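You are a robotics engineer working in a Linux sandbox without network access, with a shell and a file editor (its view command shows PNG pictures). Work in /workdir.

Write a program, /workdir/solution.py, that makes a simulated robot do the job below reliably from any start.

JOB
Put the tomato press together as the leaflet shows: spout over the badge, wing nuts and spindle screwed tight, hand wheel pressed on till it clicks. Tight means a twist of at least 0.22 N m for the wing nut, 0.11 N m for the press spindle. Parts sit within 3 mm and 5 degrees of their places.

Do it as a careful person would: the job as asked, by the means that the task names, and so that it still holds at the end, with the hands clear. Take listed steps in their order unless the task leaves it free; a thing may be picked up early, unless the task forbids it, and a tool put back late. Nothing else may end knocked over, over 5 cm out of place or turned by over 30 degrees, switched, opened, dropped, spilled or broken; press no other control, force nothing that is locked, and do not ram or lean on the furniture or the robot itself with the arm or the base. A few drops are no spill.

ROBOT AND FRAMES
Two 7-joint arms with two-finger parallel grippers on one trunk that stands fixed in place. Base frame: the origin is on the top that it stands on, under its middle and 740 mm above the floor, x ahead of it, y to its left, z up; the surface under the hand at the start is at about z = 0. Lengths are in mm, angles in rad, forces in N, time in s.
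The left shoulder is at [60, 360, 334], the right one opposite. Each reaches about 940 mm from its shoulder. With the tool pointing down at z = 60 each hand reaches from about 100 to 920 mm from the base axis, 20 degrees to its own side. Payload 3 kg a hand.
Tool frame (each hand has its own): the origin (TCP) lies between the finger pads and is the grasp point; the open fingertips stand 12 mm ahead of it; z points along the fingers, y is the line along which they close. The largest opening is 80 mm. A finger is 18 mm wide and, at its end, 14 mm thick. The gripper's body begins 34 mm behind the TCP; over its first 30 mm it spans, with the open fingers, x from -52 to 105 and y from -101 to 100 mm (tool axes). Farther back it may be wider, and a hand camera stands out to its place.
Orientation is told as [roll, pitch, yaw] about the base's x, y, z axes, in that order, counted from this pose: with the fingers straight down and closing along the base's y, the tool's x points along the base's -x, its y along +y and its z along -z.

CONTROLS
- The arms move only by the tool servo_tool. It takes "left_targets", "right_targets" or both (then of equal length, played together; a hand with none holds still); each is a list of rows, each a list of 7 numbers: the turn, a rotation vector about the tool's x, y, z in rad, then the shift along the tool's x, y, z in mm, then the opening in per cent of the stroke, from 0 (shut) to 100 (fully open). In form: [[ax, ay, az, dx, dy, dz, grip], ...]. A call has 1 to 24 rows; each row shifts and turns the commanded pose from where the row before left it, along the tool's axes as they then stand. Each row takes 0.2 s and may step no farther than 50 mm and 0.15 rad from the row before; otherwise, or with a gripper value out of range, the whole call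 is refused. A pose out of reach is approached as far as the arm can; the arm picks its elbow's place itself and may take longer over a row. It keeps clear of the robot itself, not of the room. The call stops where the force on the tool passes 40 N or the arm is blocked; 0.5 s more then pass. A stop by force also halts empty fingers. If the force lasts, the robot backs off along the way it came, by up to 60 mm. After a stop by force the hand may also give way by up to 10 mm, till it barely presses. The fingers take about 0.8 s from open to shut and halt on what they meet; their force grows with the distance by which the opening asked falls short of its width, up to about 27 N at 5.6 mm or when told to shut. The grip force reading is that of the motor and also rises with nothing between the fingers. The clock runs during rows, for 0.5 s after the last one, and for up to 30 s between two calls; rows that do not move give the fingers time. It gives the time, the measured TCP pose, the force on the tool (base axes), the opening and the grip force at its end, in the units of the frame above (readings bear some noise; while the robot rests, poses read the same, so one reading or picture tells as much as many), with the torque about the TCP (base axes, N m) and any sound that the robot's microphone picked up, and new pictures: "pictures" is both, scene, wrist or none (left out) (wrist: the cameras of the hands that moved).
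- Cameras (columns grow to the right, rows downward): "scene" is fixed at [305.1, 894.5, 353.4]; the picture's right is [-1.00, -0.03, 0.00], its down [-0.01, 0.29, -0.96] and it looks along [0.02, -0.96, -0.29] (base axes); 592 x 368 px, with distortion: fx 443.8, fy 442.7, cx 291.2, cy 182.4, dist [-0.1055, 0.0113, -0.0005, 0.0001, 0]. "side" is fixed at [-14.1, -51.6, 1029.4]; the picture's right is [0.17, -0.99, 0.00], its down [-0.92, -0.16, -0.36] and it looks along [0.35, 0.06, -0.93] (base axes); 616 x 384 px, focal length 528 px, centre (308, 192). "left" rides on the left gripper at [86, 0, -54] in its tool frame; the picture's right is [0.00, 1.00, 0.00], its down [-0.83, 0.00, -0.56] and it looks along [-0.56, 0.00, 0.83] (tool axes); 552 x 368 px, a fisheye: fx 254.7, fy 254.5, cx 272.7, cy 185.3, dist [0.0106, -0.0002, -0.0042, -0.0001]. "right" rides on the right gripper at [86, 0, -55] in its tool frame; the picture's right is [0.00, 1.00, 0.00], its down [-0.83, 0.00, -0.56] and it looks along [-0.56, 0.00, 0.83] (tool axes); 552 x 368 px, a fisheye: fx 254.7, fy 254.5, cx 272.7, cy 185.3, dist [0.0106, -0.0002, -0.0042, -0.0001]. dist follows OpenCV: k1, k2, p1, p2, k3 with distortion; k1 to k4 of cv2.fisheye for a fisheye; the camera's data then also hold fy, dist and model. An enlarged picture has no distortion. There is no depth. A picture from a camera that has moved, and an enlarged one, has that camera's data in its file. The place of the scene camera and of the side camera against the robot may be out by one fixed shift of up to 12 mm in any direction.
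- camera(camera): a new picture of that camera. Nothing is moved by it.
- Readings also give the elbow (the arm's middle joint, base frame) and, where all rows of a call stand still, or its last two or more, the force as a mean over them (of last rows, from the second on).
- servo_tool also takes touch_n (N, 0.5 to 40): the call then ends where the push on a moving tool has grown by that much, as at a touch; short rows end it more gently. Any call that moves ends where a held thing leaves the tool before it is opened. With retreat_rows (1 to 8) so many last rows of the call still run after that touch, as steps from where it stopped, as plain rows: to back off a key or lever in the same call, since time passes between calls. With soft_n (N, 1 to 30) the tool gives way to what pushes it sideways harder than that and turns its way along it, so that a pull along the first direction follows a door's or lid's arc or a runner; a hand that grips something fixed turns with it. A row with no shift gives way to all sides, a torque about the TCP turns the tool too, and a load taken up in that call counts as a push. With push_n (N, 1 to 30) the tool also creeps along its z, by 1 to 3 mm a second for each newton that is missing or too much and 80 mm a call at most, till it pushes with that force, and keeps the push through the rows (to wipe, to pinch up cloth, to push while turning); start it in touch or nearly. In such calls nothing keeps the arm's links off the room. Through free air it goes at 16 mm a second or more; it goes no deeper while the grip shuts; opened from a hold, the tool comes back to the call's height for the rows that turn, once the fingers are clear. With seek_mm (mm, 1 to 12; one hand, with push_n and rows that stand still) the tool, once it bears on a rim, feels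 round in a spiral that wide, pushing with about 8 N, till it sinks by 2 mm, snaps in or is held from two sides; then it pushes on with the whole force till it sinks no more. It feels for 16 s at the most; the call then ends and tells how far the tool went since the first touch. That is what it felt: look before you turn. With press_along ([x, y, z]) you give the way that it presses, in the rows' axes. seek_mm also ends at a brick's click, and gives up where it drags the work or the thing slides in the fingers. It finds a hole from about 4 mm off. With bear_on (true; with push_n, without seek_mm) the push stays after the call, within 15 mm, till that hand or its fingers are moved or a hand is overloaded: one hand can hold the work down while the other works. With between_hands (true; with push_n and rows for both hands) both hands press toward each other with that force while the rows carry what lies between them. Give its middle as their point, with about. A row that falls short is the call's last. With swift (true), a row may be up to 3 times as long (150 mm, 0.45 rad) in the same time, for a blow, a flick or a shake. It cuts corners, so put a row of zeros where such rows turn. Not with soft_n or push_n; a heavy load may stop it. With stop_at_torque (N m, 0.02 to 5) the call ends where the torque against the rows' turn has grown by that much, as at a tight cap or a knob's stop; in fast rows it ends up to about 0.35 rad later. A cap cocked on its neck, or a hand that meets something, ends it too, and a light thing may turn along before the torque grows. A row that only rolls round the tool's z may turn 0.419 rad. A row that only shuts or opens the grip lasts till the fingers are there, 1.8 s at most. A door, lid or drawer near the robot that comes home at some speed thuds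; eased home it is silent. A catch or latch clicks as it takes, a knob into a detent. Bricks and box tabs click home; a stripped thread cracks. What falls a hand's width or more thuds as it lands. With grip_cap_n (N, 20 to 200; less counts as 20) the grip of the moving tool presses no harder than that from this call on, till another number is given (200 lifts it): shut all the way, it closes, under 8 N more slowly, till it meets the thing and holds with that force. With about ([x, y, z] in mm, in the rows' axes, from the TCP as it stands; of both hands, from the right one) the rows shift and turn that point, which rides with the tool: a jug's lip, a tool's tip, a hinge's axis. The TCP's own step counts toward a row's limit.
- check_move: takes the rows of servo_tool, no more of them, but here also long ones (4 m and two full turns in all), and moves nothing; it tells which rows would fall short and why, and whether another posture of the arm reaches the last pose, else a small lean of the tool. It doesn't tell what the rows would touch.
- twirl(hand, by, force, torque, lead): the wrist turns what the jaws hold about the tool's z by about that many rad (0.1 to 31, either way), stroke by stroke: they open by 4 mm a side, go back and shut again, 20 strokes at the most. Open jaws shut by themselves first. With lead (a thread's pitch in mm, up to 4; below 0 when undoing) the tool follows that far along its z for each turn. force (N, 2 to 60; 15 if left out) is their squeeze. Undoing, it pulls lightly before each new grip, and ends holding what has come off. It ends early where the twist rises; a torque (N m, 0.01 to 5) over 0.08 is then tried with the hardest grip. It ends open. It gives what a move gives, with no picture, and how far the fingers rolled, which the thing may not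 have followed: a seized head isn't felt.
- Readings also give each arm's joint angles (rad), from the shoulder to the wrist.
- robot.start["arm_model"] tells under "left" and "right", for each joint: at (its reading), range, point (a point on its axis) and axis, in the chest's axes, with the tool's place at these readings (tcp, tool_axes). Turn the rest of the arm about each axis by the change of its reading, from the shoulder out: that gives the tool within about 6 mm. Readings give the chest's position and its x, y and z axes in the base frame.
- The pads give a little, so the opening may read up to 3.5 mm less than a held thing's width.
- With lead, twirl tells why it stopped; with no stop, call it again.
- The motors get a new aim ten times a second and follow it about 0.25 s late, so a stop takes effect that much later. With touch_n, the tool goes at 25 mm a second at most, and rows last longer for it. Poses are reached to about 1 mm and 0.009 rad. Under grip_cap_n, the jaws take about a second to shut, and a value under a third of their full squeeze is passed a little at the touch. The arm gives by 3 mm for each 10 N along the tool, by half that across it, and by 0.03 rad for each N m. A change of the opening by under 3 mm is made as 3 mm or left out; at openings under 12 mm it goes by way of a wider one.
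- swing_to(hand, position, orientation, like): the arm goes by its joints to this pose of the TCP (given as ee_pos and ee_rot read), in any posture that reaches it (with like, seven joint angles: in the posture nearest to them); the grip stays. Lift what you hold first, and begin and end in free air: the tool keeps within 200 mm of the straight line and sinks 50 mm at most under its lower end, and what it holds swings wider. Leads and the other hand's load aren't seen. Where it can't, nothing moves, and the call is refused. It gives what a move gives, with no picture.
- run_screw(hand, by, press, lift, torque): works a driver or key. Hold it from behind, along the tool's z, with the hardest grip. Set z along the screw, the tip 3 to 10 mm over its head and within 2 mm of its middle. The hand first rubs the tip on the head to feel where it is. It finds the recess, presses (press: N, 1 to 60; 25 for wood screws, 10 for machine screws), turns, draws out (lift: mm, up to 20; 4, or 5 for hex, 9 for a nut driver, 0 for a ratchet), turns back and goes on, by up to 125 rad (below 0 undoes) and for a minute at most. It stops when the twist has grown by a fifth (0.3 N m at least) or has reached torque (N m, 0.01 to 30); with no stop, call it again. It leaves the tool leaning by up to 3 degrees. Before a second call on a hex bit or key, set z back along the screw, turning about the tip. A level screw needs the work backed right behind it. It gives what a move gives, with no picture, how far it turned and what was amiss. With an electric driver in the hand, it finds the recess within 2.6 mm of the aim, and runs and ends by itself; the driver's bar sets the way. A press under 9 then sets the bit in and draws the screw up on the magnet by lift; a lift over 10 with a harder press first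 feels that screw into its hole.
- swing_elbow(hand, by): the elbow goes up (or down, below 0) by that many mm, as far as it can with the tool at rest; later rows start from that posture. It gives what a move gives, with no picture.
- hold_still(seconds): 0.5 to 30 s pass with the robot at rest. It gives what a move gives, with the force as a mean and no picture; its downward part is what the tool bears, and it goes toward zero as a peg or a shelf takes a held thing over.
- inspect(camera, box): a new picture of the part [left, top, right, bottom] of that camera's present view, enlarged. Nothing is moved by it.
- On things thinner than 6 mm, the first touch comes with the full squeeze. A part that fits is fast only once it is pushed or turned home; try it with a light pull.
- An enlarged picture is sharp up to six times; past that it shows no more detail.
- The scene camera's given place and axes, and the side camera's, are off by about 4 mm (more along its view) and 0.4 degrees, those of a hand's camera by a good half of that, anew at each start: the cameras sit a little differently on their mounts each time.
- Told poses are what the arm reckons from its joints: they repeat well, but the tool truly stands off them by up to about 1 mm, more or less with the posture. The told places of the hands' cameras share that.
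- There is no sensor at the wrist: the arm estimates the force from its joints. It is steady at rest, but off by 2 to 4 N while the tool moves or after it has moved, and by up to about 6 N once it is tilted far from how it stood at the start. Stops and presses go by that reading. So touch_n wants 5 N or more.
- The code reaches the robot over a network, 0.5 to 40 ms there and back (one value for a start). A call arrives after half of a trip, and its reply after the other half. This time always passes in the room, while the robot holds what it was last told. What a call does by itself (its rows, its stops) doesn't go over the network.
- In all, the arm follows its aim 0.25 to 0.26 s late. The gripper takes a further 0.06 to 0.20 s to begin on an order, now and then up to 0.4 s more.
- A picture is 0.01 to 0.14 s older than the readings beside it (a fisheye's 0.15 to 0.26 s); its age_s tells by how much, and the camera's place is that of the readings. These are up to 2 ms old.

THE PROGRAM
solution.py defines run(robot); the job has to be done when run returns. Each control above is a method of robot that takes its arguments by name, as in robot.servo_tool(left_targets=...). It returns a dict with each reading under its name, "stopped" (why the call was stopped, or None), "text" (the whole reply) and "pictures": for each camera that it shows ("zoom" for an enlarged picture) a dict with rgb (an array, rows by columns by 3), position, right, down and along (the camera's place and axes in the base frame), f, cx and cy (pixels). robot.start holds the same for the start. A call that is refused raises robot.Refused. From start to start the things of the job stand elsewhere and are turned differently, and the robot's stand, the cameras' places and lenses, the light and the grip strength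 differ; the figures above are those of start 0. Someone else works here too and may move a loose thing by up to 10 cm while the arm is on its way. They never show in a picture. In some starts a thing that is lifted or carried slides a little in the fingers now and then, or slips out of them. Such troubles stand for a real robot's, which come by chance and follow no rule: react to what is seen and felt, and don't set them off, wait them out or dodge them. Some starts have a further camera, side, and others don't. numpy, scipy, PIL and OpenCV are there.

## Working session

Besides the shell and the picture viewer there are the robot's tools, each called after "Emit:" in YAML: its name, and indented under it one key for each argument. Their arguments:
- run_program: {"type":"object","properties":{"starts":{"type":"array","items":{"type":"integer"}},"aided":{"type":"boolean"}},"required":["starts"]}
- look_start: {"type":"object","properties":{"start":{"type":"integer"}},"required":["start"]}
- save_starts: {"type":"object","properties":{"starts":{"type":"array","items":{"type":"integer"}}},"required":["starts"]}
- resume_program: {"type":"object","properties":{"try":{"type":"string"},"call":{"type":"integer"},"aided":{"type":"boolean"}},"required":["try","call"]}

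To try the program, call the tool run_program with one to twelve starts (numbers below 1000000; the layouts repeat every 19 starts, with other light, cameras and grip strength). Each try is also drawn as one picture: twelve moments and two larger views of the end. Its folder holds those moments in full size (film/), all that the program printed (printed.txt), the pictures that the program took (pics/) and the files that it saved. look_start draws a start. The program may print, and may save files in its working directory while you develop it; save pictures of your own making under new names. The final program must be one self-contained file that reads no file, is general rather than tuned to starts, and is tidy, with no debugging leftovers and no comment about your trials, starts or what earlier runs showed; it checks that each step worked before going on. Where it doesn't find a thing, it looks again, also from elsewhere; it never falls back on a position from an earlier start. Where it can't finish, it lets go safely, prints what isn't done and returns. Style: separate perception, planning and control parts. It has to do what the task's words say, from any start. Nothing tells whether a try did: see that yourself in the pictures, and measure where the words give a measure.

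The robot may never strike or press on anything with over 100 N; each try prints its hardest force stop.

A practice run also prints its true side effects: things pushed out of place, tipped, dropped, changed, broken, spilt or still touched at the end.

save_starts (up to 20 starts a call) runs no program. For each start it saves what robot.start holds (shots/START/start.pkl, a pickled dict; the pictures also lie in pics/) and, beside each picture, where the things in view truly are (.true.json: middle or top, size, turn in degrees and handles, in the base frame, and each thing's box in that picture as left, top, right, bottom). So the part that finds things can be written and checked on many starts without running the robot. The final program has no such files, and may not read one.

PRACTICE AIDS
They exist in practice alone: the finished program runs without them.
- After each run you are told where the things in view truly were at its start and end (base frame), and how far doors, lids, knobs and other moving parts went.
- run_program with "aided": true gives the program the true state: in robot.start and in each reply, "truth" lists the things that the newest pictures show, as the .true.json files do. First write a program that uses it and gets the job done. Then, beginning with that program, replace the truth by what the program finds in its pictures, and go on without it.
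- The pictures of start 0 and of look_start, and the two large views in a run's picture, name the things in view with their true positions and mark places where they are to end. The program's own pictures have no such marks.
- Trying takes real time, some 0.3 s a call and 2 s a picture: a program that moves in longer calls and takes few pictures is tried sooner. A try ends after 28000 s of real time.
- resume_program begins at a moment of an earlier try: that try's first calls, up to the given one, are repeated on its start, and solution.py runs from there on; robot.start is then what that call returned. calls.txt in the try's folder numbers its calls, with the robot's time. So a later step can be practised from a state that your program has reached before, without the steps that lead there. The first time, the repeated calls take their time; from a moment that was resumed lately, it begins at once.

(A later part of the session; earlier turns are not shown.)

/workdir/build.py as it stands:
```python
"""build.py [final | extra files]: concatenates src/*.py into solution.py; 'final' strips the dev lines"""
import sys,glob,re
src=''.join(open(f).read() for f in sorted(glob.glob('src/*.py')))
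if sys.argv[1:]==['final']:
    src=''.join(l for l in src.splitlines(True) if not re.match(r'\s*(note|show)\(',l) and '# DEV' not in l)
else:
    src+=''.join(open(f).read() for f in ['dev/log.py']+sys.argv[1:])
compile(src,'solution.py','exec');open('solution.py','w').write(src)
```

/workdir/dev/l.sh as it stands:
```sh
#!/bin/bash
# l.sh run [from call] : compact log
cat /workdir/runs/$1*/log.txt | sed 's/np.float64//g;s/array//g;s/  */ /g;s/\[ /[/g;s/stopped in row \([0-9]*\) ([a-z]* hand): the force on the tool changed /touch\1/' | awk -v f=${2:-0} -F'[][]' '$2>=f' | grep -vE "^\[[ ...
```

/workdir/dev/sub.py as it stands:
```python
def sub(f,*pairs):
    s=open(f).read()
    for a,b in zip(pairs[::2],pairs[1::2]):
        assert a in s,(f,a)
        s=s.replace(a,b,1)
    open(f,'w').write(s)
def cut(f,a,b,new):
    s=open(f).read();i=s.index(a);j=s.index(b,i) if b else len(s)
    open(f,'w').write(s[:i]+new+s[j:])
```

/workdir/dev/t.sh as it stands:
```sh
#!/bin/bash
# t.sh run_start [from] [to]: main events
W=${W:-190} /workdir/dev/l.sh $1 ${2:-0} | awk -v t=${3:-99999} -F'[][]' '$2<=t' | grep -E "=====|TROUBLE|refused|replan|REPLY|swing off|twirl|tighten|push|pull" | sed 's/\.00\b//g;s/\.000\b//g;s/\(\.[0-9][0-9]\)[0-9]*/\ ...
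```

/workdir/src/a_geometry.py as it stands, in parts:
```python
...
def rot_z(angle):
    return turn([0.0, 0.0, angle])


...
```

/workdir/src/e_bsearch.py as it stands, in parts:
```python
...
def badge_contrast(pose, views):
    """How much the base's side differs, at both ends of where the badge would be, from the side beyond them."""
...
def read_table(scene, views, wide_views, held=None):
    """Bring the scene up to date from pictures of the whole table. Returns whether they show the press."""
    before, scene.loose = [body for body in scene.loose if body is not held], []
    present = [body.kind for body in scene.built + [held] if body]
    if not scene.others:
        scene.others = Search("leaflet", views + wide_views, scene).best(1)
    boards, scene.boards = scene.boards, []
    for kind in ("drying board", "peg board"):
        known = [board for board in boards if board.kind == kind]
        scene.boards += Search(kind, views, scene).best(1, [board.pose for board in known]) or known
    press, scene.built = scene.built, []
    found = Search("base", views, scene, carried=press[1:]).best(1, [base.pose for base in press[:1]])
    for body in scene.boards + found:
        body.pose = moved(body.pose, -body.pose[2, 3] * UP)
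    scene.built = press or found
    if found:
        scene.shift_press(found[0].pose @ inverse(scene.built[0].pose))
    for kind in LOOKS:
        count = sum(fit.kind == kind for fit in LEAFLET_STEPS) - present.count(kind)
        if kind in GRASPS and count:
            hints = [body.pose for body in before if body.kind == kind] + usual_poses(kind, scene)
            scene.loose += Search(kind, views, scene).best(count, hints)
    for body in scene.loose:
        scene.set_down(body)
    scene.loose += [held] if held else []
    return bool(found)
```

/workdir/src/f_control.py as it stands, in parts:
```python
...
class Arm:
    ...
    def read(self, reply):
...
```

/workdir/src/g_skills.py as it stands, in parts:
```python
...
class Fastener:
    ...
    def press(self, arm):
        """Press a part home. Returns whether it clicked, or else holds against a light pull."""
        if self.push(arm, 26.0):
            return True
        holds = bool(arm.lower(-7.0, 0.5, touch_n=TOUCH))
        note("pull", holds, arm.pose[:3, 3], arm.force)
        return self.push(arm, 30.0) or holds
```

```bash
cd /workdir && python3 - <<'E'
exec(open('dev/sub.py').read())
sub('src/e_bsearch.py',
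'''    for body in scene.boards + found:
''','''    if press:
        for base in found:
            base.pose = base.pose @ rot_z(math.pi * (base.pose[:2, 0] @ press[0].pose[:2, 0] < 0))
    else:
        found = [base for base in found if badge_contrast(base.pose, views) > 0.6]
    for body in scene.boards + found:
''')
E
W=190 dev/t.sh 039_start53 300 560 | cut -c1-170; echo;  W=190 dev/t.sh 039_start50 250 1500 | grep -v twirl| cut -c1-150
```

```text
[319] ===== button left [229.44 -340.10 13.17] 15.00 24 2.30 [223.70 59.50 99.99] 0 36 36 0
[327] refused left [0.56 0.53 0.45 1.83 -0.34 0.93 -0.22] [0.88 0.88 0.48 1.65 -0.36 0.51 -0.51]
[329] refused left [0.73 0.70 0.46 1.74 -0.35 0.72 -0.36] [0.88 0.88 0.48 1.65 -0.36 0.51 -0.51]
[330] TROUBLE the left arm finds no way to where it is needed
[363] ===== button left [229.61 -342.18 6.90] 15.00 24 3.48 [226.60 59.24 100] 0 36 36 0
[369] refused left [0.43 0.53 0.53 1.81 -0.48 0.80 -0.32] [0.76 0.97 0.64 1.61 -0.61 0.57 -0.37]
[371] refused left [0.60 0.74 0.57 1.71 -0.54 0.68 -0.35] [0.76 0.97 0.64 1.61 -0.61 0.57 -0.37]
[372] TROUBLE the left arm finds no way to where it is needed
[404] ===== button left [229.38 -342.78 6.90] 15.00 24 3.46 [226.62 59.11 100] 0 36 36 0
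[410] refused left [0.38 0.54 0.60 1.92 -0.72 0.78 -2.47] [0.69 1.01 0.73 1.61 -0.83 0.59 -3.18]
[412] refused left [0.53 0.78 0.67 1.77 -0.79 0.69 -2.81] [0.69 1.01 0.73 1.61 -0.83 0.59 -3.18]
[413] TROUBLE the left arm finds no way to where it is needed
[445] ===== button left [229.29 -342.73 6.90] 15.00 24 3.44 [226.48 59.37 100] 0 36 36 0
[451] refused left [0.31 0.65 0.71 1.87 -0.88 0.91 -2.46] [0.53 1.19 0.97 1.58 -1.11 0.76 -3.17]
[453] refused left [0.43 0.91 0.83 1.73 -0.98 0.82 -2.82] [0.53 1.19 0.97 1.58 -1.11 0.76 -3.17]
[454] TROUBLE the left arm finds no way to where it is needed
[487] ===== button left [229.46 -342.70 6.90] 15.00 24 3.54 [226.59 59.25 100] 0 36 36 0
[493] refused left [0.30 0.73 0.81 1.84 -0.93 1 -2.43] [0.46 1.29 1.09 1.56 -1.25 0.85 -3.17]
[495] refused left [0.40 1 0.93 1.70 -1.06 0.92 -2.81] [0.46 1.29 1.09 1.56 -1.25 0.85 -3.17]
[496] TROUBLE the left arm finds no way to where it is needed
[529] ===== button right [229.23 -342.99 6.90] 15.00 24 4.48 [226.51 59.25 100] 0 36 36 0
[532] refused right [0.06 -0.36 0.24 2.82 1.30 0.57 -1.51] [0.13 0.29 0.47 2.85 2.34 -0.37 -2.89]
[534] refused right [0.12 -0.03 0.33 2.83 1.82 0.10 -2.20] [0.13 0.29 0.47 2.85 2.34 -0.37 -2.89]
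[536] refused right [0.21 0.10 0.34 2.88 1.94 -0.11 -2.37] [0.13 0.29 0.47 2.85 2.34 -0.37 -2.89]
[538] refused right [0.17 0.20 0.41 2.87 2.13 -0.24 -2.62] [0.13 0.29 0.47 2.85 2.34 -0.37 -2.89]
[539] TROUBLE the right arm finds no way to where it is needed

[294] ===== button left [188.38 -260.47 14.90] 15.00 24 2.08 [233.32 58.90 100] 0 36 36 0
[301] refused left [0.42 0.05 0.39 2.21 -0.34 0.92 -2.27] [1.03 0.62 0.29 2.06 -0.41 0.25 -3.05]
[303] refused left [0.70 0.34 0.37 2.13 -0.39 0.59 -2.64] [1.03 0.62 0.29 2.06 -0.41 0.25 -3.05]
[305] refused left [0.83 0.49 0.37 2.09 -0.44 0.42 -2.81] [1.03 0.62 0.29 2.06 -0.41 0.25 -3.05]
[306] TROUBLE the left arm finds no way to where it is needed
[337] ===== button left [188.36 -260.55 14.90] 15.00 24 2.10 [231.88 59.73 100] 0 36 36 0
[343] refused left [0.40 0.23 0.35 2.15 -0.46 0.65 -2.09] [0.92 0.65 0.40 2.04 -0.58 0.28 -2.93]
[345] refused left [0.62 0.45 0.41 2.09 -0.55 0.47 -2.50] [0.92 0.65 0.40 2.04 -0.58 0.28 -2.93]
[347] refused left [0.76 0.56 0.42 2.06 -0.58 0.38 -2.71] [0.92 0.65 0.40 2.04 -0.58 0.28 -2.93]
[348] TROUBLE the left arm finds no way to where it is needed
[379] ===== button left [188.27 -260.69 14.90] 15.00 24 2.10 [232.01 59.49 100] 0 36 36 0
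[385] refused left [0.68 0.28 0.24 2.16 -0.20 0.55 -2.46] [1.15 0.61 0.19 2.07 -0.17 0.23 -3.25]
[387] refused left [0.92 0.44 0.21 2.11 -0.19 0.39 -2.85] [1.15 0.61 0.19 2.07 -0.17 0.23 -3.25]
[388] TROUBLE the left arm finds no way to where it is needed
[419] ===== button left [188.36 -260.58 14.90] 15.00 24 2.13 [232.15 59.61 100] 0 36 36 0
[425] refused left [0.37 0.28 0.45 2.12 -0.54 0.67 -2.10] [0.80 0.69 0.51 2.02 -0.74 0.32 -2.87]
[427] refused left [0.57 0.49 0.50 2.07 -0.66 0.50 -2.47] [0.80 0.69 0.51 2.02 -0.74 0.32 -2.87]
[428] TROUBLE the left arm finds no way to where it is needed
[460] ===== button left [188.33 -260.49 14.90] 15.00 24 2.25 [232.10 59.50 100] 0 36 36 0
[466] refused left [0.46 0.55 0.63 2.04 -0.71 0.46 -2.62] [0.64 0.77 0.68 2 -0.96 0.41 -2.73]
[467] TROUBLE the left arm finds no way to where it is needed
[498] ===== button left [188.27 -260.37 14.90] 15.00 24 2.26 [231.94 59.82 100] 0 36 36 0
[546] ===== sleeve right [311.46 -99.08 63] 0.25 20 1.81 [232.23 139.95 17.99] 0 32 32 0
[603] ===== sleeve left [233.82 142.03 73.91] 50 20 1.69 [235.67 139.88 18] 0 32 32 0
[679] TROUBLE the sleeve does not go into its place
[709] ===== sleeve left held 50.14 20 0.25 [233.92 142.64 18] 0 20 32 0
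[740] ===== sleeve left [311.10 -154.80 63] 0.25 20 1.43 [229.81 -23.23 18] 0 32 32 0
[793] ===== crossbar right [394.64 -223.98 20] 0.25 32 0.85 [232.25 59.20 127.99] 0 44 44 0
[850] ===== washer right [220.84 -95.10 17.50] 15.00 22 2.83 [233.72 138.90 144] 0 34 34 2.50
[854] refused right [-0.14 -0.80 0.94 2.66 -1.62 0.09 0.20] [-0.61 -0.15 1.31 2.87 -1.80 -0.23 1.50]
[856] refused right [-0.31 -0.42 1.06 2.78 -1.70 -0.02 0.82] [-0.61 -0.15 1.31 2.87 -1.80 -0.23 1.50]
[858] refused right [-0.40 -0.26 1.12 2.85 -1.69 -0.10 1.09] [-0.61 -0.15 1.31 2.87 -1.80 -0.23 1.50]
[859] swing off right [-0.50 -0.20 1.21 2.86 -1.75 -0.17 1.29] [-0.07 0.01 0.09 -0.05 -0.19 0 0.21] [0.27 0.49 0.16]
[860] refused right [-0.58 -0.19 1.30 2.81 -1.93 -0.17 1.50] [-0.61 -0.15 1.31 2.87 -1.80 -0.23 1.50]
[862] REPLY ['stops so far: 1']
[862] TROUBLE the right hand was stopped on its way to a look
[892] ===== washer right [220.78 -94.67 17.50] 15.00 22 2.82 [233.25 142.48 144] 0 34 34 2.50
[899] refused right [-0.70 -0.43 0.82 2.79 -1.34 -0.23 0.68] [-0.62 -0.15 1.32 2.88 -1.79 -0.24 1.49]
[901] refused right [-0.59 -0.27 1 2.85 -1.52 -0.21 1.04] [-0.62 -0.15 1.32 2.88 -1.79 -0.24 1.49]
[902] refused right [-0.59 -0.27 1 2.85 -1.52 -0.21 1.04] [-0.61 -0.21 1.16 2.86 -1.65 -0.22 1.26]
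[903] TROUBLE the right arm finds no way to where it is needed
[935] ===== washer right [220.72 -94.39 17.50] 15.00 22 2.82 [233.04 142.34 144] 0 34 34 2.50
[941] refused right [-0.58 -0.38 0.96 2.78 -1.74 -0.27 1.50] [-0.62 -0.16 1.32 2.88 -1.78 -0.24 1.48]
[949] TROUBLE the right hand did not get where it was sent (out of reach)
[979] ===== washer left [220.68 -94.69 17.50] 15.00 22 2.90 [233.21 142.48 144] 0 34 34 2.50
[1024] ===== washer left [220.48 -144.69 17.50] 0.25 22 1.51 [229.64 -22.08 144] 0 34 34 0
[1065] ===== nut left [178.15 -132.09 17.45] 80.46 40.61 8.23 [215.66 -201.03 11.36] 0.44 52.61 52.61 0
[1074] replan [-0.40 0.46 -2] 0.20
[1074] ===== nut left [281.68 -222.12 16.11] 94.00 20.72 9.21 [360.40 -155.67 15.87] 1.57 32.72 32.72 3
[1094] ===== nut right [280.74 -222.47 16.08] 74.55 40.63 10.11 [349.36 -155.28 11.36] 0.44 52.63 52.63 0
[1107] replan [2.30 7.49 -0.02] 0.55
[1107] ===== nut left [283.57 -215.53 16.11] 91.83 10.71 4.52 [360.40 -155.67 15.87] 1.57 22.71 22.71 0
[1139] ===== nut right [350 -155.67 15.87] 75 40.70 10.04 [349.34 -155.31 11.36] 0.44 52.70 52.70 0
[1165] ===== nut right [348.25 -155.94 15.88] 75.89 40.67 10.36 [349.34 -155.31 11.36] 0.44 52.67 52.67 0
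[1190] ===== nut right held 74.86 40.30 3.87 [349.34 -155.31 11.36] 0.44 40.30 52.30 0
[1204] ===== nut right [350 -155.67 18.40] 0.25 41.50 1.69 [232.62 140.63 154.60] 0 53.50 53.50 0
[1254] ===== fasten nut 0 right 3.32 [-0.01 0.67 1.27 2.23 -0.86 0.90 -3.24]
[1293] tighten FAILED [-0.22 -0.15 -0.13 -0.37 -0.34 -0.21 -0.28 -0.46 -0.26 -0.18 -0.27 -0.32 -0.09 -0.18 -0.19 -0.31 -0.14 -0 0.10 0.07 0.12 0.15 0.
[1303] ===== fasten nut 0 right 2.44 [-0.85 -0.42 2.09 2.25 0.54 0.75 -1.98]
[1325] ===== fasten nut 0 right 1.39 [0 0.65 1.26 2.23 -0.84 0.88 -2.61]
[1352] tighten [0.14 0.20 0.07 0.03 0.05 0.03 0.03 -0.12 -0.08 0.08 0.10 -0.06 0.06 0.83] 18.10
[1362] ===== nut left [178.42 -132.08 15.87] 76.23 40.72 12.06 [304.48 248.79 11.36] 0.44 52.72 52.72 0
[1386] ===== nut left [180.34 -131.84 15.88] 76.18 40.66 12.21 [304.36 248.94 11.36] 0.44 52.66 52.66 0
[1405] ===== nut left [180.48 -133.05 15.88] 75.97 40.67 12.13 [304.36 248.94 11.36] 0.44 52.67 52.67 0
[1445] ===== nut right [305 249.33 18.40] 0.25 41.50 1.46 [231.16 -20.73 154.60] 0 53.50 53.50 0
[1493] ===== fasten nut 6.27 right 0.53 [0.36 -0.29 0.82 2.78 0.37 0.60 -2.33]
```

```bash
cd /workdir && python3 build.py && wc -l src/*.py solution.py && W=170 dev/l.sh 039_start50 1445 | head -80
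```

```text
   254 src/a_geometry.py
   127 src/b_parts.py
   151 src/c_robot.py
   268 src/d_vision.py
    68 src/e_ascene.py
   337 src/e_bsearch.py
   305 src/e_planning.py
   408 src/e_zgrasps.py
   208 src/f_control.py
   411 src/g_skills.py
   203 src/h_task.py
  2805 solution.py
  5545 total
[1445] ===== nut right [305.00 249.33 18.40] 0.256 41.500 1.462 [231.16 -20.73 154.60] 0.000 53.500 53.500 0.000
[1459] examine nut [305.89 248.57 17.83] 0.000 moved [0.89 -0.76 -0.57] 0.786
[1463] settle 3 [0.49 -0.13 -0.30] 0.002
[1464] down False [-0.29 0.33 -0.60] [0.50 -2.10 -0.90]
[1465] shut 40.500 [0.40 -2.10 -0.60]
[1466] TRUTH wing nut 306.000 248.000 30.000 -78.000 0
[1467] TRUTH wing nut 306.000 248.000 63.000 -78.000 0
[1469] grip nut 40.500 [-0.06 -0.60 -0.30] [0.00 0.02 0.00] 0.747
[1470] TRUTH wing nut 307.000 248.000 193.000 -78.000 0
[1471] TRUTH wing nut 246.000 136.000 254.000 10.000 7
[1472] TRUTH wing nut 232.000 -21.000 211.000 90.000 0
[1473] TRUTH wing nut 151.000 -22.000 210.000 90.000 0
[1476] TRUTH wing nut 231.000 -21.000 211.000 90.000 0
[1478] press [232.82 59.27 -0.00] 1.554 moved [-0.24 -1.98 -0.00] 0.612
[1478] support base [233.58 59.82 0.84] moved [0.76 0.55 0.84] 0.787
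[1480] grip nut 40.500 [-0.01 0.77 1.91] [0.00 0.02 -0.00] 0.670
[1481] TRUTH wing nut 232.000 -21.000 175.000 90.000 1
[1481] settle 0 [-0.25 0.04 -0.35] 0.006
[1482] TRUTH wing nut 232.000 -22.000 172.000 90.000 1
[1483] TRUTH wing nut 232.000 -21.000 166.000 90.000 1
[1483] inserted [0.21 0.26 -1.85] [0.80 -2.20 4.20] [0.02 0.26 0.16]
[1484] TRUTH press base 232.000 60.000 78.000 89.000 0
[1484] TRUTH wing nut 233.000 142.000 157.000 -108.000 0
[1484] TRUTH wing nut 229.000 -22.000 164.000 -89.000 0
[1484] twirl [228.90 -21.40 171.30] 61.800 {'stopped': None, 'fingers rolled': 9.425, 'strokes': 4}
[1485] open 61.800 [1.90 -2.00 -0.10]
[1493] press [231.45 58.44 0.00] 1.543 moved [-2.13 -1.38 -0.84] 0.481
[1493] examine nut [228.70 -21.81 163.68] 0.000 moved [-3.09 0.35 5.44] 0.781
[1493] CHECK nut [1.73 0.50 6.29] -3.089 6.277
[1493] ===== fasten nut 6.277 right 0.533 [0.36 -0.29 0.82 2.78 0.37 0.60 -2.33]
[1502] press [233.48 58.83 -0.00] 1.543 moved [2.03 0.39 -0.00] 0.527
[1502] examine nut [230.82 -22.23 163.71] 0.000 moved [2.11 -0.42 0.03] 0.766
[1503] settle 0 [0.32 -0.03 0.61] 0.003
[1504] down False [0.48 0.43 0.29] [-0.10 -1.20 1.20]
[1505] shut 40.700 [1.10 1.80 2.80]
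[1506] TRUTH wing nut 229.000 -22.000 162.000 91.000 0
[1506] twirl [229.10 -21.60 170.10] 61.800 {'stopped': None, 'fingers rolled': 9.425, 'strokes': 4}
[1507] settle 0 [-0.10 -0.20 -0.08] 0.007
[1508] TRUTH wing nut 229.000 -22.000 160.000 -88.000 0
[1508] twirl [228.90 -21.60 167.50] 61.800 {'stopped': None, 'fingers rolled': 9.425, 'strokes': 4}
[1509] settle 0 [-0.20 0.50 0.05] 0.003
[1510] TRUTH wing nut 229.000 -22.000 158.000 92.000 0
[1510] twirl [228.60 -21.60 165.30] 61.800 {'stopped': None, 'fingers rolled': 9.425, 'strokes': 4}
[1511] open 61.800 [1.20 -1.00 -0.90]
[1519] press [231.42 58.24 -0.00] 1.544 moved [-2.06 -0.59 -0.00] 0.492
[1519] examine nut [228.69 -21.69 158.06] 0.000 moved [-2.52 1.46 0.66] 0.760
[1519] CHECK nut [2.05 0.56 0.67] -3.088 0.661
[1519] ===== fasten nut -0.000 right 0.563 [0.35 -0.27 0.83 2.78 0.37 0.57 -2.33]
[1528] press [233.67 58.85 -0.00] 1.541 moved [2.25 0.60 0.00] 0.574
[1528] examine nut [230.77 -22.07 158.04] 0.000 moved [1.58 1.65 0.64] 0.742
[1531] settle 2 [0.47 0.33 0.34] 0.007
[1532] down False [0.63 0.07 -0.44] [-0.60 -1.60 -0.10]
[1533] shut 40.500 [1.10 1.70 -0.20]
[1534] TRUTH washer 229.000 -21.000 145.000 0 0
[1534] TRUTH wing nut 229.000 -22.000 157.000 155.000 0
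[1534] twirl [228.40 -21.30 160.60] 14.800 {'stopped': 'the grip shut on nothing', 'fingers rolled': 5.027, 'strokes': 3}
[1535] open 53.800 [1.50 -1.30 0.10]
[1543] press [233.06 57.17 -0.01] 1.544 moved [-0.61 -1.68 -0.01] 0.573
[1543] examine nut [230.08 -22.90 156.60] 0.000 moved [-1.14 0.21 -0.80] 0.780
[1543] CHECK nut [1.90 0.86 -0.78] 1.156 -0.794
[1543] ===== fasten nut 0.000 right 1.547 [-0.75 0.89 1.71 2.70 -1.12 1.02 -2.40]
[1554] press [233.40 54.16 -0.01] 1.536 moved [0.35 -3.00 0.00] 0.388
[1554] examine nut [230.27 -21.40 156.60] 0.000 moved [-0.60 3.41 -0.80] 0.746
[1554] replan [-0.60 3.41 -0.56] 0.001
[1554] ===== nut left [230.27 -21.40 156.60] 0.256 41.500 0.470 [230.52 -27.79 154.59] 0.000 53.500 53.500 0.000
[1570] press [232.92 59.05 -0.00] 1.534 moved [-0.48 4.89 0.01] 0.588
[1570] examine nut [229.33 -22.53 156.73] 0.000 moved [-0.95 -1.13 0.13] 0.789
[1572] settle 1 [0.13 -0.13 0.74] 0.004
[1573] down False [-0.03 -0.37 0.36] [0.40 -2.30 0.80]
[1574] shut 40.900 [-2.60 -0.60 2.50]
[1575] TRUTH juice basin 244.000 58.000 31.000 89.000 0
[1575] TRUTH thrust button 231.000 58.000 107.000 0 0
[1575] TRUTH press crossbar 232.000 61.000 140.000 -91.000 0
[1575] TRUTH column sleeve 228.000 -21.000 74.000 0 0
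[1575] TRUTH wing nut 229.000 -21.000 158.000 155.000 0
[1576] TRUTH juice basin 244.000 57.000 31.000 89.000 0
[1576] TRUTH draining disc 232.000 57.000 33.000 0 0
[1576] TRUTH pierced drum 232.000 56.000 55.000 0 0
[1576] TRUTH pressing plate 231.000 57.000 76.000 0 0
[1576] TRUTH thrust button 232.000 57.000 107.000 0 0
```

```bash
cd /workdir && cat src/c_robot.py src/e_planning.py
```

```text
# ======================================================================================
# Robot model: arm kinematics and the space that arm and hand take up
# ======================================================================================

SIDES = ("left", "right")
TOOL_DOWN = np.diag([-1.0, 1.0, -1.0, 1.0])
FULL_GAP = 80.0
FINGER_TIP = 12.0
CAMERA_MOUNT = shift(86.0, 0.0, -54.0) @ rot_y(-0.5986) @ rot_z(math.pi / 2)

HAND = Shape(
    profile_xz([(-21, -34), (-32, -100), (32, -100), (21, -34)], 104),
    box(-36, 36, -104, 104, -150, -100),
    box(-52, -25, -25, 25, -98, -56),
    cylinder(47, -150, -100),
    box(-16, 16, -16, 16, -30, 1, CAMERA_MOUNT),
    profile_xz([(28, -104), (90, -76), (84, -64), (28, -88)], 7),
)
FINGER = Shape(
    box(-9, 9, 0, 14, -8, FINGER_TIP),
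    Prism([(2, -8), (15, -34), (27, -34), (14, -8)], -10.5, 10.5,
          np.array([[0.0, 0, 1, 0], [1, 0, 0, 0], [0, 1, 0, 0], [0, 0, 0, 1]])),
)
PALM = box(-24, 24, -70, 70, -36, -32).surface(5.0)


def finger_frames(gap):
    return [shift(y=gap / 2), rot_z(math.pi) @ shift(y=gap / 2)]


def pose_from_reading(position, angles):
    pose = shift(*position)
    pose[:3, :3] = Rotation.from_euler("xyz", angles).as_matrix()
    return pose @ TOOL_DOWN


def angles_of(pose):
    return Rotation.from_matrix((pose @ TOOL_DOWN)[:3, :3]).as_euler("xyz")


class Kinematics:
    """One seven-joint arm. Joint vectors are in the convention of the readings."""

    LINKS = [(0, 0, 0), (0, 0, -1), (0, 316, 1), (82.5, 0, 1), (-82.5, 384, -1), (0, 0, 1), (88, 0, 1)]
    TOOL_LENGTH = 207.0
    BALL_RADIUS = 62.0
    # Balls that cover the links: (frame, x, y, z); frame 7 is the tool's.
    BALLS = np.array([
        (1, 0, 0, -65), (1, 0, 0, 65), (1, 0, -80, 0), (1, 0, -160, 0),
        (2, 0, 0, -80), (2, 40, 25, -35), (3, 0, 0, -52), (3, 0, 0, 52), (3, -45, 45, 25),
        (4, 0, 0, -270), (4, 0, 15, -200), (4, 0, 50, -130), (4, 0, 62, -60), (4, 0, 68, 0),
        (5, 0, 0, 0), (5, 88, 18, 0), (7, 0, 0, -150),
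    ], float)
    HAND_BALLS = np.array([(0, y, z) for y in (-72, -25, 25, 72) for z in (-66, -115)]
                          + [(85, 0, -70), (0, -28, -12), (0, 28, -12)], float)
    HAND_BALL_RADIUS = 38.0

    def __init__(self, side, start):
        model = start["arm_model"][side]
        self.side = side
        self.shoulder = np.array(model["point"][0]) + start["chest position"]
        self.limits = np.array(model["range"])
        mirror = -1.0 if side == "left" else 1.0
        self.signs = np.array([mirror, 1, mirror, -1, mirror, -1, mirror])
        self.offsets = np.array([0, 0, 0, 0, 0, math.pi, mirror * math.pi / 4])
        self.stroke_start = self.limits[6].mean() - mirror * math.pi / 2
        self.shunned = []    # postures that the robot has refused
        self.random = np.random.default_rng(0)
        self.owners = self.BALLS[:, 0].astype(int)
        self.centres = self.BALLS[:, 1:].copy()
        self.centres[np.isin(self.owners, (2, 4)), 1] *= mirror
        self.centres[self.owners == 3, 2] *= mirror
        self.flange = shift(z=self.TOOL_LENGTH) @ rot_z(math.pi - mirror * math.pi / 4)

    def frames(self, joints):
        """The seven joint frames and the tool's, for n joint vectors: n x 8 x 4 x 4."""
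        angles = np.atleast_2d(joints) * self.signs + self.offsets
        frame, frames = shift(*self.shoulder), []
        for (a, d, quarter), angle in zip(self.LINKS, angles.T):
            spin = np.tile(np.eye(4), (len(angle), 1, 1))
            spin[:, 0, 0] = spin[:, 1, 1] = np.cos(angle)
            spin[:, 1, 0], spin[:, 0, 1] = np.sin(angle), -np.sin(angle)
            frame = frame @ (shift(x=a) @ rot_x(quarter * math.pi / 2) @ shift(z=d)) @ spin
            frames.append(frame)
        return np.stack(frames + [frame @ self.flange], 1)

    def tool(self, joints):
        return self.frames(joints)[0, 7]

    def balls(self, frames):
        """Centres of the arm's balls and of the hand's."""
        owner = frames[:, self.owners]
        arm = np.einsum("nkij,kj->nki", owner[..., :3, :3], self.centres) + owner[..., :3, 3]
        hand = self.HAND_BALLS @ frames[:, 7, :3, :3].transpose(0, 2, 1) + frames[:, 7, None, :3, 3]
        return arm, hand

    def slack(self, joints):
        """How far the joint nearest to its limit is from it."""
        return np.minimum(joints - self.limits[:, 0], self.limits[:, 1] - joints).min(-1)

    def postures(self, poses, samples=81):
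        """All postures for the tool poses, sampled over the last joint: (pose index, joints)."""
        wrist_frames = np.asarray(poses) @ inverse(self.flange)
        index = np.repeat(np.arange(len(wrist_frames)), samples)
        q7 = np.tile(np.linspace(-2.8, 2.8, samples), len(wrist_frames))
        frame = wrist_frames[index]
        x6 = frame[:, :3, 0] * np.cos(q7)[:, None] - frame[:, :3, 1] * np.sin(q7)[:, None]
        y6 = -frame[:, :3, 2]
        span = frame[:, :3, 3] - 88 * x6 - self.shoulder
        a, b = 316 * 384 - 82.5 ** 2, -82.5 * 700
        with np.errstate(invalid="ignore"):
            cosine = ((span ** 2).sum(1) - 2 * 82.5 ** 2 - 316 ** 2 - 384 ** 2) / 2 / math.hypot(a, b)
            q4 = math.atan2(b, a) - np.arccos(cosine)
            c4, s4 = np.cos(q4)[:, None], np.sin(q4)[:, None]
            across, along = 82.5 * c4 + 316 * s4 - 82.5, 316 * c4 - 82.5 * s4 + 384
            u, v = (span * x6).sum(1), (span * y6).sum(1)
            spread = np.arccos(along[:, 0] / np.hypot(u, v))
        found = []
        for branch in (-1, 1):
            q6 = (np.arctan2(u, v) + branch * spread) % (2 * math.pi)
            c6, s6 = np.cos(q6)[:, None], np.sin(q6)[:, None]
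            z5, x5 = s6 * x6 + c6 * y6, c6 * x6 - s6 * y6
            x4 = (span - along * z5) / across
            q5 = np.arctan2((x4 * np.cross(x6, y6)).sum(1), (x4 * x5).sum(1))
            x3, z3 = c4 * x4 - s4 * z5, s4 * x4 + c4 * z5
            for lean in (-1, 1):
                q2 = lean * np.arccos(np.clip(z3[:, 2], -1, 1))
                q1 = np.arctan2(lean * z3[:, 1], lean * z3[:, 0])
                c1, s1 = np.cos(q1), np.sin(q1)
                q3 = np.arctan2(x3[:, 1] * c1 - x3[:, 0] * s1,
                                (x3[:, 0] * c1 + x3[:, 1] * s1) * np.cos(q2) - x3[:, 2] * np.sin(q2))
                found.append(np.stack([q1, q2, q3, q4, q5, q6, q7], 1))
        joints = (np.concatenate(found) - self.offsets) * self.signs
        valid = self.slack(joints) > 0.03
        return np.tile(index, 4)[valid], joints[valid]

    def follow(self, joints, pose):
        """The posture for the pose that is reached from the given one with least motion."""
        joints = np.array(joints, float)
        for _ in range(12):
            frames = self.frames(joints)[0]
            tool = frames[7]
            error = np.r_[(pose[:3, 3] - tool[:3, 3]) / 300, rotation_vector(pose @ inverse(tool))]
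            if np.abs(error).max() < 3e-4:
                return joints
            axes = frames[:7, :3, 2] * self.signs[:, None]
            jacobian = np.c_[np.cross(axes, tool[:3, 3] - frames[:7, :3, 3]) / 300, axes].T
            joints += jacobian.T @ np.linalg.solve(jacobian @ jacobian.T + 1e-4 * np.eye(6), error)
        return None


# ======================================================================================
# Planning: free space, postures and paths
# ======================================================================================

TRUNK = Shape(cylinder(60, 0, 80), box(-40, 90, -26, 26, 0, 125))
MAST, MAST_RADIUS = (-45.0, 0.0), 30.0
SHELF_DEPTH, SHELF_UNDERSIDE = 260.0, 725.0
SHOULDER, PEDESTAL_RADIUS = (60.0, 360.0), 76.0

# Postures in which an arm waits: the usual one, and another for when the press stands close to its shoulder.
PARKINGS = {"left": np.array([[-0.6, -0.75, 0, 2.35, 0, 1.54, 0], [-1.9, -0.35, 0, 2.35, 0, 2.0, 0]]),
            "right": np.array([[0.0, -0.75, 0, 2.35, 0, 1.54, 0], [-0.4, -0.75, 0, 2.35, 0, 1.54, 0]])}


def parking_for(arm, scene):
    """The waiting posture that leaves the other hand room to turn above the press's columns."""
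    options = PARKINGS[arm.side]
    if not scene.built:
        return options[0]
    above = apply(scene.built[0].pose, [(x, 0, z) for x in COLUMNS for z in (250, 330, 400)])
    room = nearest(arm.balls(arm.frames(options))[0], above)
    return options[np.argmax(np.minimum(room, 190.0))]


class HeightMap:
    """The height of everything that stands on the table, seen from above."""

    CORNER, SIZE, CELL = np.array([-150.0, -750.0]), np.array([960.0, 1620.0]), 1.5
    BLOCK = 8

    def __init__(self, bodies):
        self.heights = np.zeros((self.SIZE / self.CELL).astype(int), np.float32)
        for points in [TRUNK.surface(4.0)] + [b.surface(4.0 if b.shape.reach > 200 else 1.4) for b in bodies]:
            np.maximum.at(self.heights, self.cells(points, self.CELL, self.heights), points[:, 2])
        self._grown = {}

    def raised(self, height, nearest_x):
        """The map as if things of this height stood everywhere beyond the given x."""
        result, first = copy.copy(self), int((nearest_x - self.CORNER[0]) / self.CELL)
        result.heights, result._grown = self.heights.copy(), {}
        result.heights[first:] = np.maximum(self.heights[first:], height)
        return result

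    def cells(self, points, size, grid):
        index = ((points[..., :2] - self.CORNER) / size).astype(np.int32)
        return np.clip(index[..., 0], 0, grid.shape[0] - 1), np.clip(index[..., 1], 0, grid.shape[1] - 1)

    def height(self, points, margin):
        """The greatest height within the margin around each point."""
        if margin not in self._grown:
            width = 2 * int(round(margin / self.CELL)) + 1
            disc = cv2.getStructuringElement(cv2.MORPH_ELLIPSE, (width, width))
            self._grown[margin] = cv2.dilate(self.heights, disc)
        return self._grown[margin][self.cells(points, self.CELL, self.heights)]

    def ball_height(self, centres, radius):
        """The lowest height that a ball's centre may have at each place."""
        size = self.CELL * self.BLOCK
        if ("ball", radius) not in self._grown:
            rows, columns = self.heights.shape
            coarse = self.heights.reshape(rows // self.BLOCK, self.BLOCK, -1, self.BLOCK).max((1, 3))
            n = int(radius / size) + 1
            padded, grown = np.pad(coarse, n), np.zeros_like(coarse)
            for i, j in itertools.product(range(-n, n + 1), repeat=2):
                gap = max(0.0, math.hypot(i, j) - 0.7) * size
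                if gap < radius:
                    window = padded[n + i:n + i + len(coarse), n + j:n + j + coarse.shape[1]]
                    grown = np.maximum(grown, window + math.sqrt(radius ** 2 - gap ** 2))
            self._grown["ball", radius] = grown
        grown = self._grown["ball", radius]
        return grown[self.cells(centres, size, grown)]


def transform_all(poses, points):
    return points.astype(np.float32) @ poses[:, :3, :3].transpose(0, 2, 1).astype(np.float32) \
        + poses[:, None, :3, 3].astype(np.float32)


def nearest(first, second):
    """For each of n sets of points, the least distance to another set (or to its own n-th set)."""
    second = second[None] if second.ndim == 2 else second
    return np.sqrt(((first[:, :, None] - second[:, None]) ** 2).sum(-1).min((1, 2)))


def finger_points(gap, step):
    return np.concatenate([apply(frame, FINGER.surface(step)) for frame in finger_frames(gap)])


class FreeSpace:
    """What one arm may do while the other arm and all things stand still."""

    def __init__(self, heights, walls, arm, other_arm, other_joints):
        self.heights, self.arm = heights, arm
        self.front_wall, self.side_wall = walls
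        self.pedestals = np.array([arm.shoulder[:2], other_arm.shoulder[:2]])
        balls, hand = other_arm.balls(other_arm.frames(other_joints))
        self.other = np.concatenate([balls[0], hand[0]])

    def _above(self, points, margin, rise):
        return (points[..., 2] > self.heights.height(points, margin) + rise).all(1)

    def _from_walls(self, points):
        return np.minimum(self.front_wall - points[..., 0], points[..., 1] - self.side_wall).min(1)

    def _from_shelf(self, points):
        return np.hypot(np.maximum(0, self.front_wall - SHELF_DEPTH - points[..., 0]),
                        np.maximum(0, SHELF_UNDERSIDE - points[..., 2])).min(1)

    @staticmethod
    def _from_mast(points):
        return np.linalg.norm(points[..., :2] - MAST, axis=-1).min(1) - MAST_RADIUS

    def fingers_free(self, poses, gap, margin):
        return self._above(transform_all(poses, finger_points(gap, 3.0)), margin, 0.7)

    def body_free(self, poses, margin):
        """Whether the hand, apart from its fingers, fits at each pose."""
        free = np.ones(len(poses), bool)
        for step in (40.0, 18.0, 7.0):
            body = transform_all(poses[free], HAND.surface(step))
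            free[free] = self._above(body, margin + 4.0, margin + 1.0) & (self._from_walls(body) > 30)
        return free

    def hand_free(self, poses, gap, margin):
        """Whether the hand fits at each pose; the fingers may come nearer to things than its body."""
        poses = np.asarray(poses)
        free = self.fingers_free(poses, gap, margin)
        free[free] = self.body_free(poses[free], margin)
        return free

    def _room(self, frames):
        """The least room, beyond a basic allowance, between this arm and walls, shelf and robot."""
        balls, hand = self.arm.balls(frames)
        big, small = self.arm.BALL_RADIUS, self.arm.HAND_BALL_RADIUS
        room = [self._from_walls(balls[:, 2:]) - big - 12, self._from_walls(hand) - small - 12,
                self._from_shelf(balls) - big, self._from_shelf(hand) - small - 25,
                SHELF_UNDERSIDE - hand[..., 2].max(1) - small,
                self._from_mast(balls) - big, self._from_mast(hand) - small - 12,
                nearest(balls[:, 2:], self.other) - 2 * big - 34, nearest(hand, self.other) - big - small - 34,
                (nearest(balls[:, -6:], balls[:, :3]) - 2 * big + 8) / 2.5, nearest(hand, balls[:, :10]) - big - small - 5]
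        for points, radius in ((balls[:, 9:], big - 20), (hand, small - 10)):
            off_axis = np.linalg.norm(points[:, :, None, :2] - self.pedestals, axis=-1).min(-1)
            room.append(np.maximum(off_axis - PEDESTAL_RADIUS, points[..., 2] - 400).min(1) - radius)
        return np.min(room, axis=0)

    def _arm_above(self, frames, margin):
        outer = self.arm.balls(frames)[0][:, 2:-1]
        return (outer[..., 2] > self.heights.ball_height(outer, self.arm.BALL_RADIUS + margin)).all(1)

    def arm_free(self, joints, margin=12.0, room=None):
        joints = np.atleast_2d(joints)
        frames = self.arm.frames(joints)
        return self._arm_above(frames, margin) & (self._room(frames) > (margin if room is None else room))

    def hovers(self, tools, points, margin=12.0):
        """Whether the given points of hand and load are well above all things at each tool pose."""
        return self._above(transform_all(np.asarray(tools), points), margin + 10, margin + 6)

    def travel_free(self, joints, points, margin=12.0, room=None):
        joints = np.atleast_2d(joints)
        free = self.arm_free(joints, margin, room)
        free[free] = self.hovers(self.arm.frames(joints[free])[:, 7], points, margin)
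        return free

    def welcome(self, joints):
        """Whether postures are well away from those that the robot has refused, however the hand is rolled."""
        refused = np.reshape(self.arm.shunned, (-1, 7))
        return (np.linalg.norm((np.atleast_2d(joints)[:, None] - refused)[..., :6], axis=-1) > 0.25).all(1)

    def strain(self, joints):
        """A measure of how awkward postures are."""
        frames = self.arm.frames(joints)
        axes = frames[:, :7, :3, 2]
        jacobian = np.concatenate([np.cross(axes, frames[:, 7:, :3, 3] - frames[:, :7, :3, 3]) / 400, axes], 2)
        agility = np.linalg.svd(jacobian, compute_uv=False)[:, -1]
        near_limit = np.maximum(0, 0.4 - np.minimum(joints - self.arm.limits[:, 0], self.arm.limits[:, 1] - joints))
        return (12 * (near_limit ** 2).sum(1) + 12 * np.maximum(0, 0.22 - agility)
                + np.maximum(0, 600 - frames[:, 3, 2, 3]) / 150
                + np.maximum(0, 25 - self._room(frames)) / 15
                + 0.25 * (joints[:, [0, 2]] ** 2).sum(1) + 0.08 * joints[:, 4] ** 2)

    def best_postures(self, poses, near=None, wrist_room=False):
        """For each pose the best free posture and its cost; the cost is infinite where there is none."""
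        best, cost = np.zeros((len(poses), 7)), np.full(len(poses), np.inf)
        if len(poses):
            index, joints = self.arm.postures(poses)
            keep = (np.abs(joints[:, [0, 2, 4]]) < 2.2).all(1)
            keep[keep] = self.arm_free(joints[keep], 8.0, 5.0) & self.welcome(joints[keep])
            index, joints = index[keep], joints[keep]
            costs = self.strain(joints)
            if wrist_room:
                costs += 3.0 * np.abs(joints[:, 6] - self.arm.stroke_start)
            if near is not None:
                costs += 0.15 * np.linalg.norm(joints - near, axis=1)
            order = np.argsort(-costs)
            best[index[order]], cost[index[order]] = joints[order], costs[order]
        return best, cost

    def lookout(self, eye, aim, near, points):
        """A posture in which the hand's camera looks from about this place at the aim, or None."""
        poses, misses = [], []
        for offset in ((0, 0, 0), (0, 0, 40), (30, 0, 0), (-30, 0, 0), (0, 30, 0), (0, -30, 0)):
            camera = shift(*np.add(eye, offset))
            along = unit(aim - camera[:3, 3])
            for sign in (1, -1):
                right = unit(np.cross(np.cross(along, (0, sign, 0)), along))
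                camera[:3, :3] = np.c_[right, np.cross(along, right), along]
                poses.append(camera @ rot_x(-0.19) @ inverse(CAMERA_MOUNT))
                misses.append(np.linalg.norm(offset) / 40)
        joints, costs = self.best_postures(poses, near)
        order = [k for k in np.argsort(costs + misses) if costs[k] < np.inf]
        return next((joints[k] for k in order if self.travel_free(joints[k], points)[0]), None)

    def glide(self, joints, goal):
        """The posture after a straight move of the tool, or None if the arm is not free all the way."""
        start = self.arm.tool(joints)
        length = np.linalg.norm(goal[:3, 3] - start[:3, 3]) + 150 * np.linalg.norm(rotation_vector(inverse(start) @ goal))
        passed, slack = [joints], min(0.02, self.arm.slack(joints) - 0.03)
        for share in spaced(0.0, 1.0, 30 / max(length, 1.0))[1:]:
            passed.append(self.arm.follow(passed[-1], blend(start, goal, share)))
            if passed[-1] is None or np.abs(passed[-1] - passed[-2]).max() > 0.5 or self.arm.slack(passed[-1]) < slack:
                return None
        room = min(3.0, self._room(self.arm.frames(joints))[0] - 1)
        return passed[-1] if self.arm_free(np.array(passed[1:]), 4.0, room).all() else None

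    def way_free(self, joints, way, points):
        """Whether the tool may move straight from pose to pose, near to where it hovers."""
        for start, end in zip(way, way[1:]):
            if not self.hovers([blend(start, end, share) for share in np.linspace(0, 1, 9)[1:]], points, 2.0).all():
                return False
            joints = self.glide(joints, end)
            if joints is None:
                return False
        return True

    def rise_clear(self, joints, points, least):
        """The posture straight above this one from which the arm may travel, or None."""
        tool = self.arm.tool(joints)
        for lift in least + np.arange(0, 260, 20):
            raised = moved(tool, lift * UP)
            if self.hovers([raised], points, 13.0)[0]:
                hover = self.glide(joints, raised)
                if hover is None or self.travel_free(hover, points, room=-math.inf)[0]:
                    return hover
        return None

    def above(self, joints, points):
        """This posture if the arm may travel from it, else one straight above it, else None."""
        return joints if self.travel_free(joints, points, 9.0, -math.inf)[0] else self.rise_clear(joints, points, 10)

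    def _margin_at(self, joints, points):
        """The margin to things that a way from or to these postures can keep, or None."""
        return next((m for m in (7.0, 2.0, -3.0) if self.travel_free(joints, points, m, -math.inf).all()), None)

    def _line_free(self, start, end, points):
        steps = int(np.abs((end - start) * [1, 1, 1, 1, 0.6, 0.6, 0.3]).sum() / 0.04) + 2
        line = np.linspace(start, end, steps + 1)[1:-1]
        room = min(9.0, self._room(self.arm.frames([start, end])).min() - 1)
        margin = self._margin_at([start, end], points)
        if margin is None or self.welcome([start, end]).all() and not self.welcome(line).all():
            return False
        return all(self.travel_free(part, points, margin, room).all() for part in (line[::5], line))

    def path(self, start, goal, points):
        """Joint waypoints from start to goal (two random trees, then cut short), or None."""
        if self._margin_at([start, goal], points) is None:
            return None
        if self._line_free(start, goal, points):
            return [goal]
        random, trees = self.arm.random, [[[start]], [[goal]]]
        for attempt in range(1500):
            branches = trees[attempt % 2]
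            anchor = branches[random.integers(len(branches))][-1] if attempt % 3 == 2 else \
                start + random.uniform() * (goal - start)
            target = anchor + random.normal(0, random.uniform(0.15, min(0.3 + attempt / 100, 1.2)), 7)
            if not (self.arm.slack(target) > 0.05 and self.travel_free(target, points)[0] and self.welcome(target)[0]):
                continue
            reached = []
            for tree in trees:
                for branch in sorted(tree, key=lambda b: np.linalg.norm(b[-1] - target) + 0.3 * len(b))[:2]:
                    if self._line_free(branch[-1], target, points):
                        reached.append(branch + [target])
                        tree.append(reached[-1])
                        break
            if len(reached) == 2:
                return self._shorten(reached[0] + reached[1][-2::-1], points, random)[1:]
        return None

    def _shorten(self, path, points, random):
        for _ in range(25):
            k = int(random.integers(1, len(path) - 1))
            if self._line_free(path[k - 1], path[k + 1], points):
                path = path[:k] + path[k + 1:]
                if len(path) == 2:
                    break
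                continue
            share = random.uniform(0.2, 0.8)
            between = path[k - 1] + share * (path[k + 1] - path[k - 1])
            nearer = path[k] + random.uniform(0.1, 0.5, 7) * (between - path[k])
            if self.travel_free(nearer, points, 9.0)[0] and self._line_free(path[k - 1], nearer, points) \
                    and self._line_free(nearer, path[k + 1], points):
                path[k] = nearer
        return path
```

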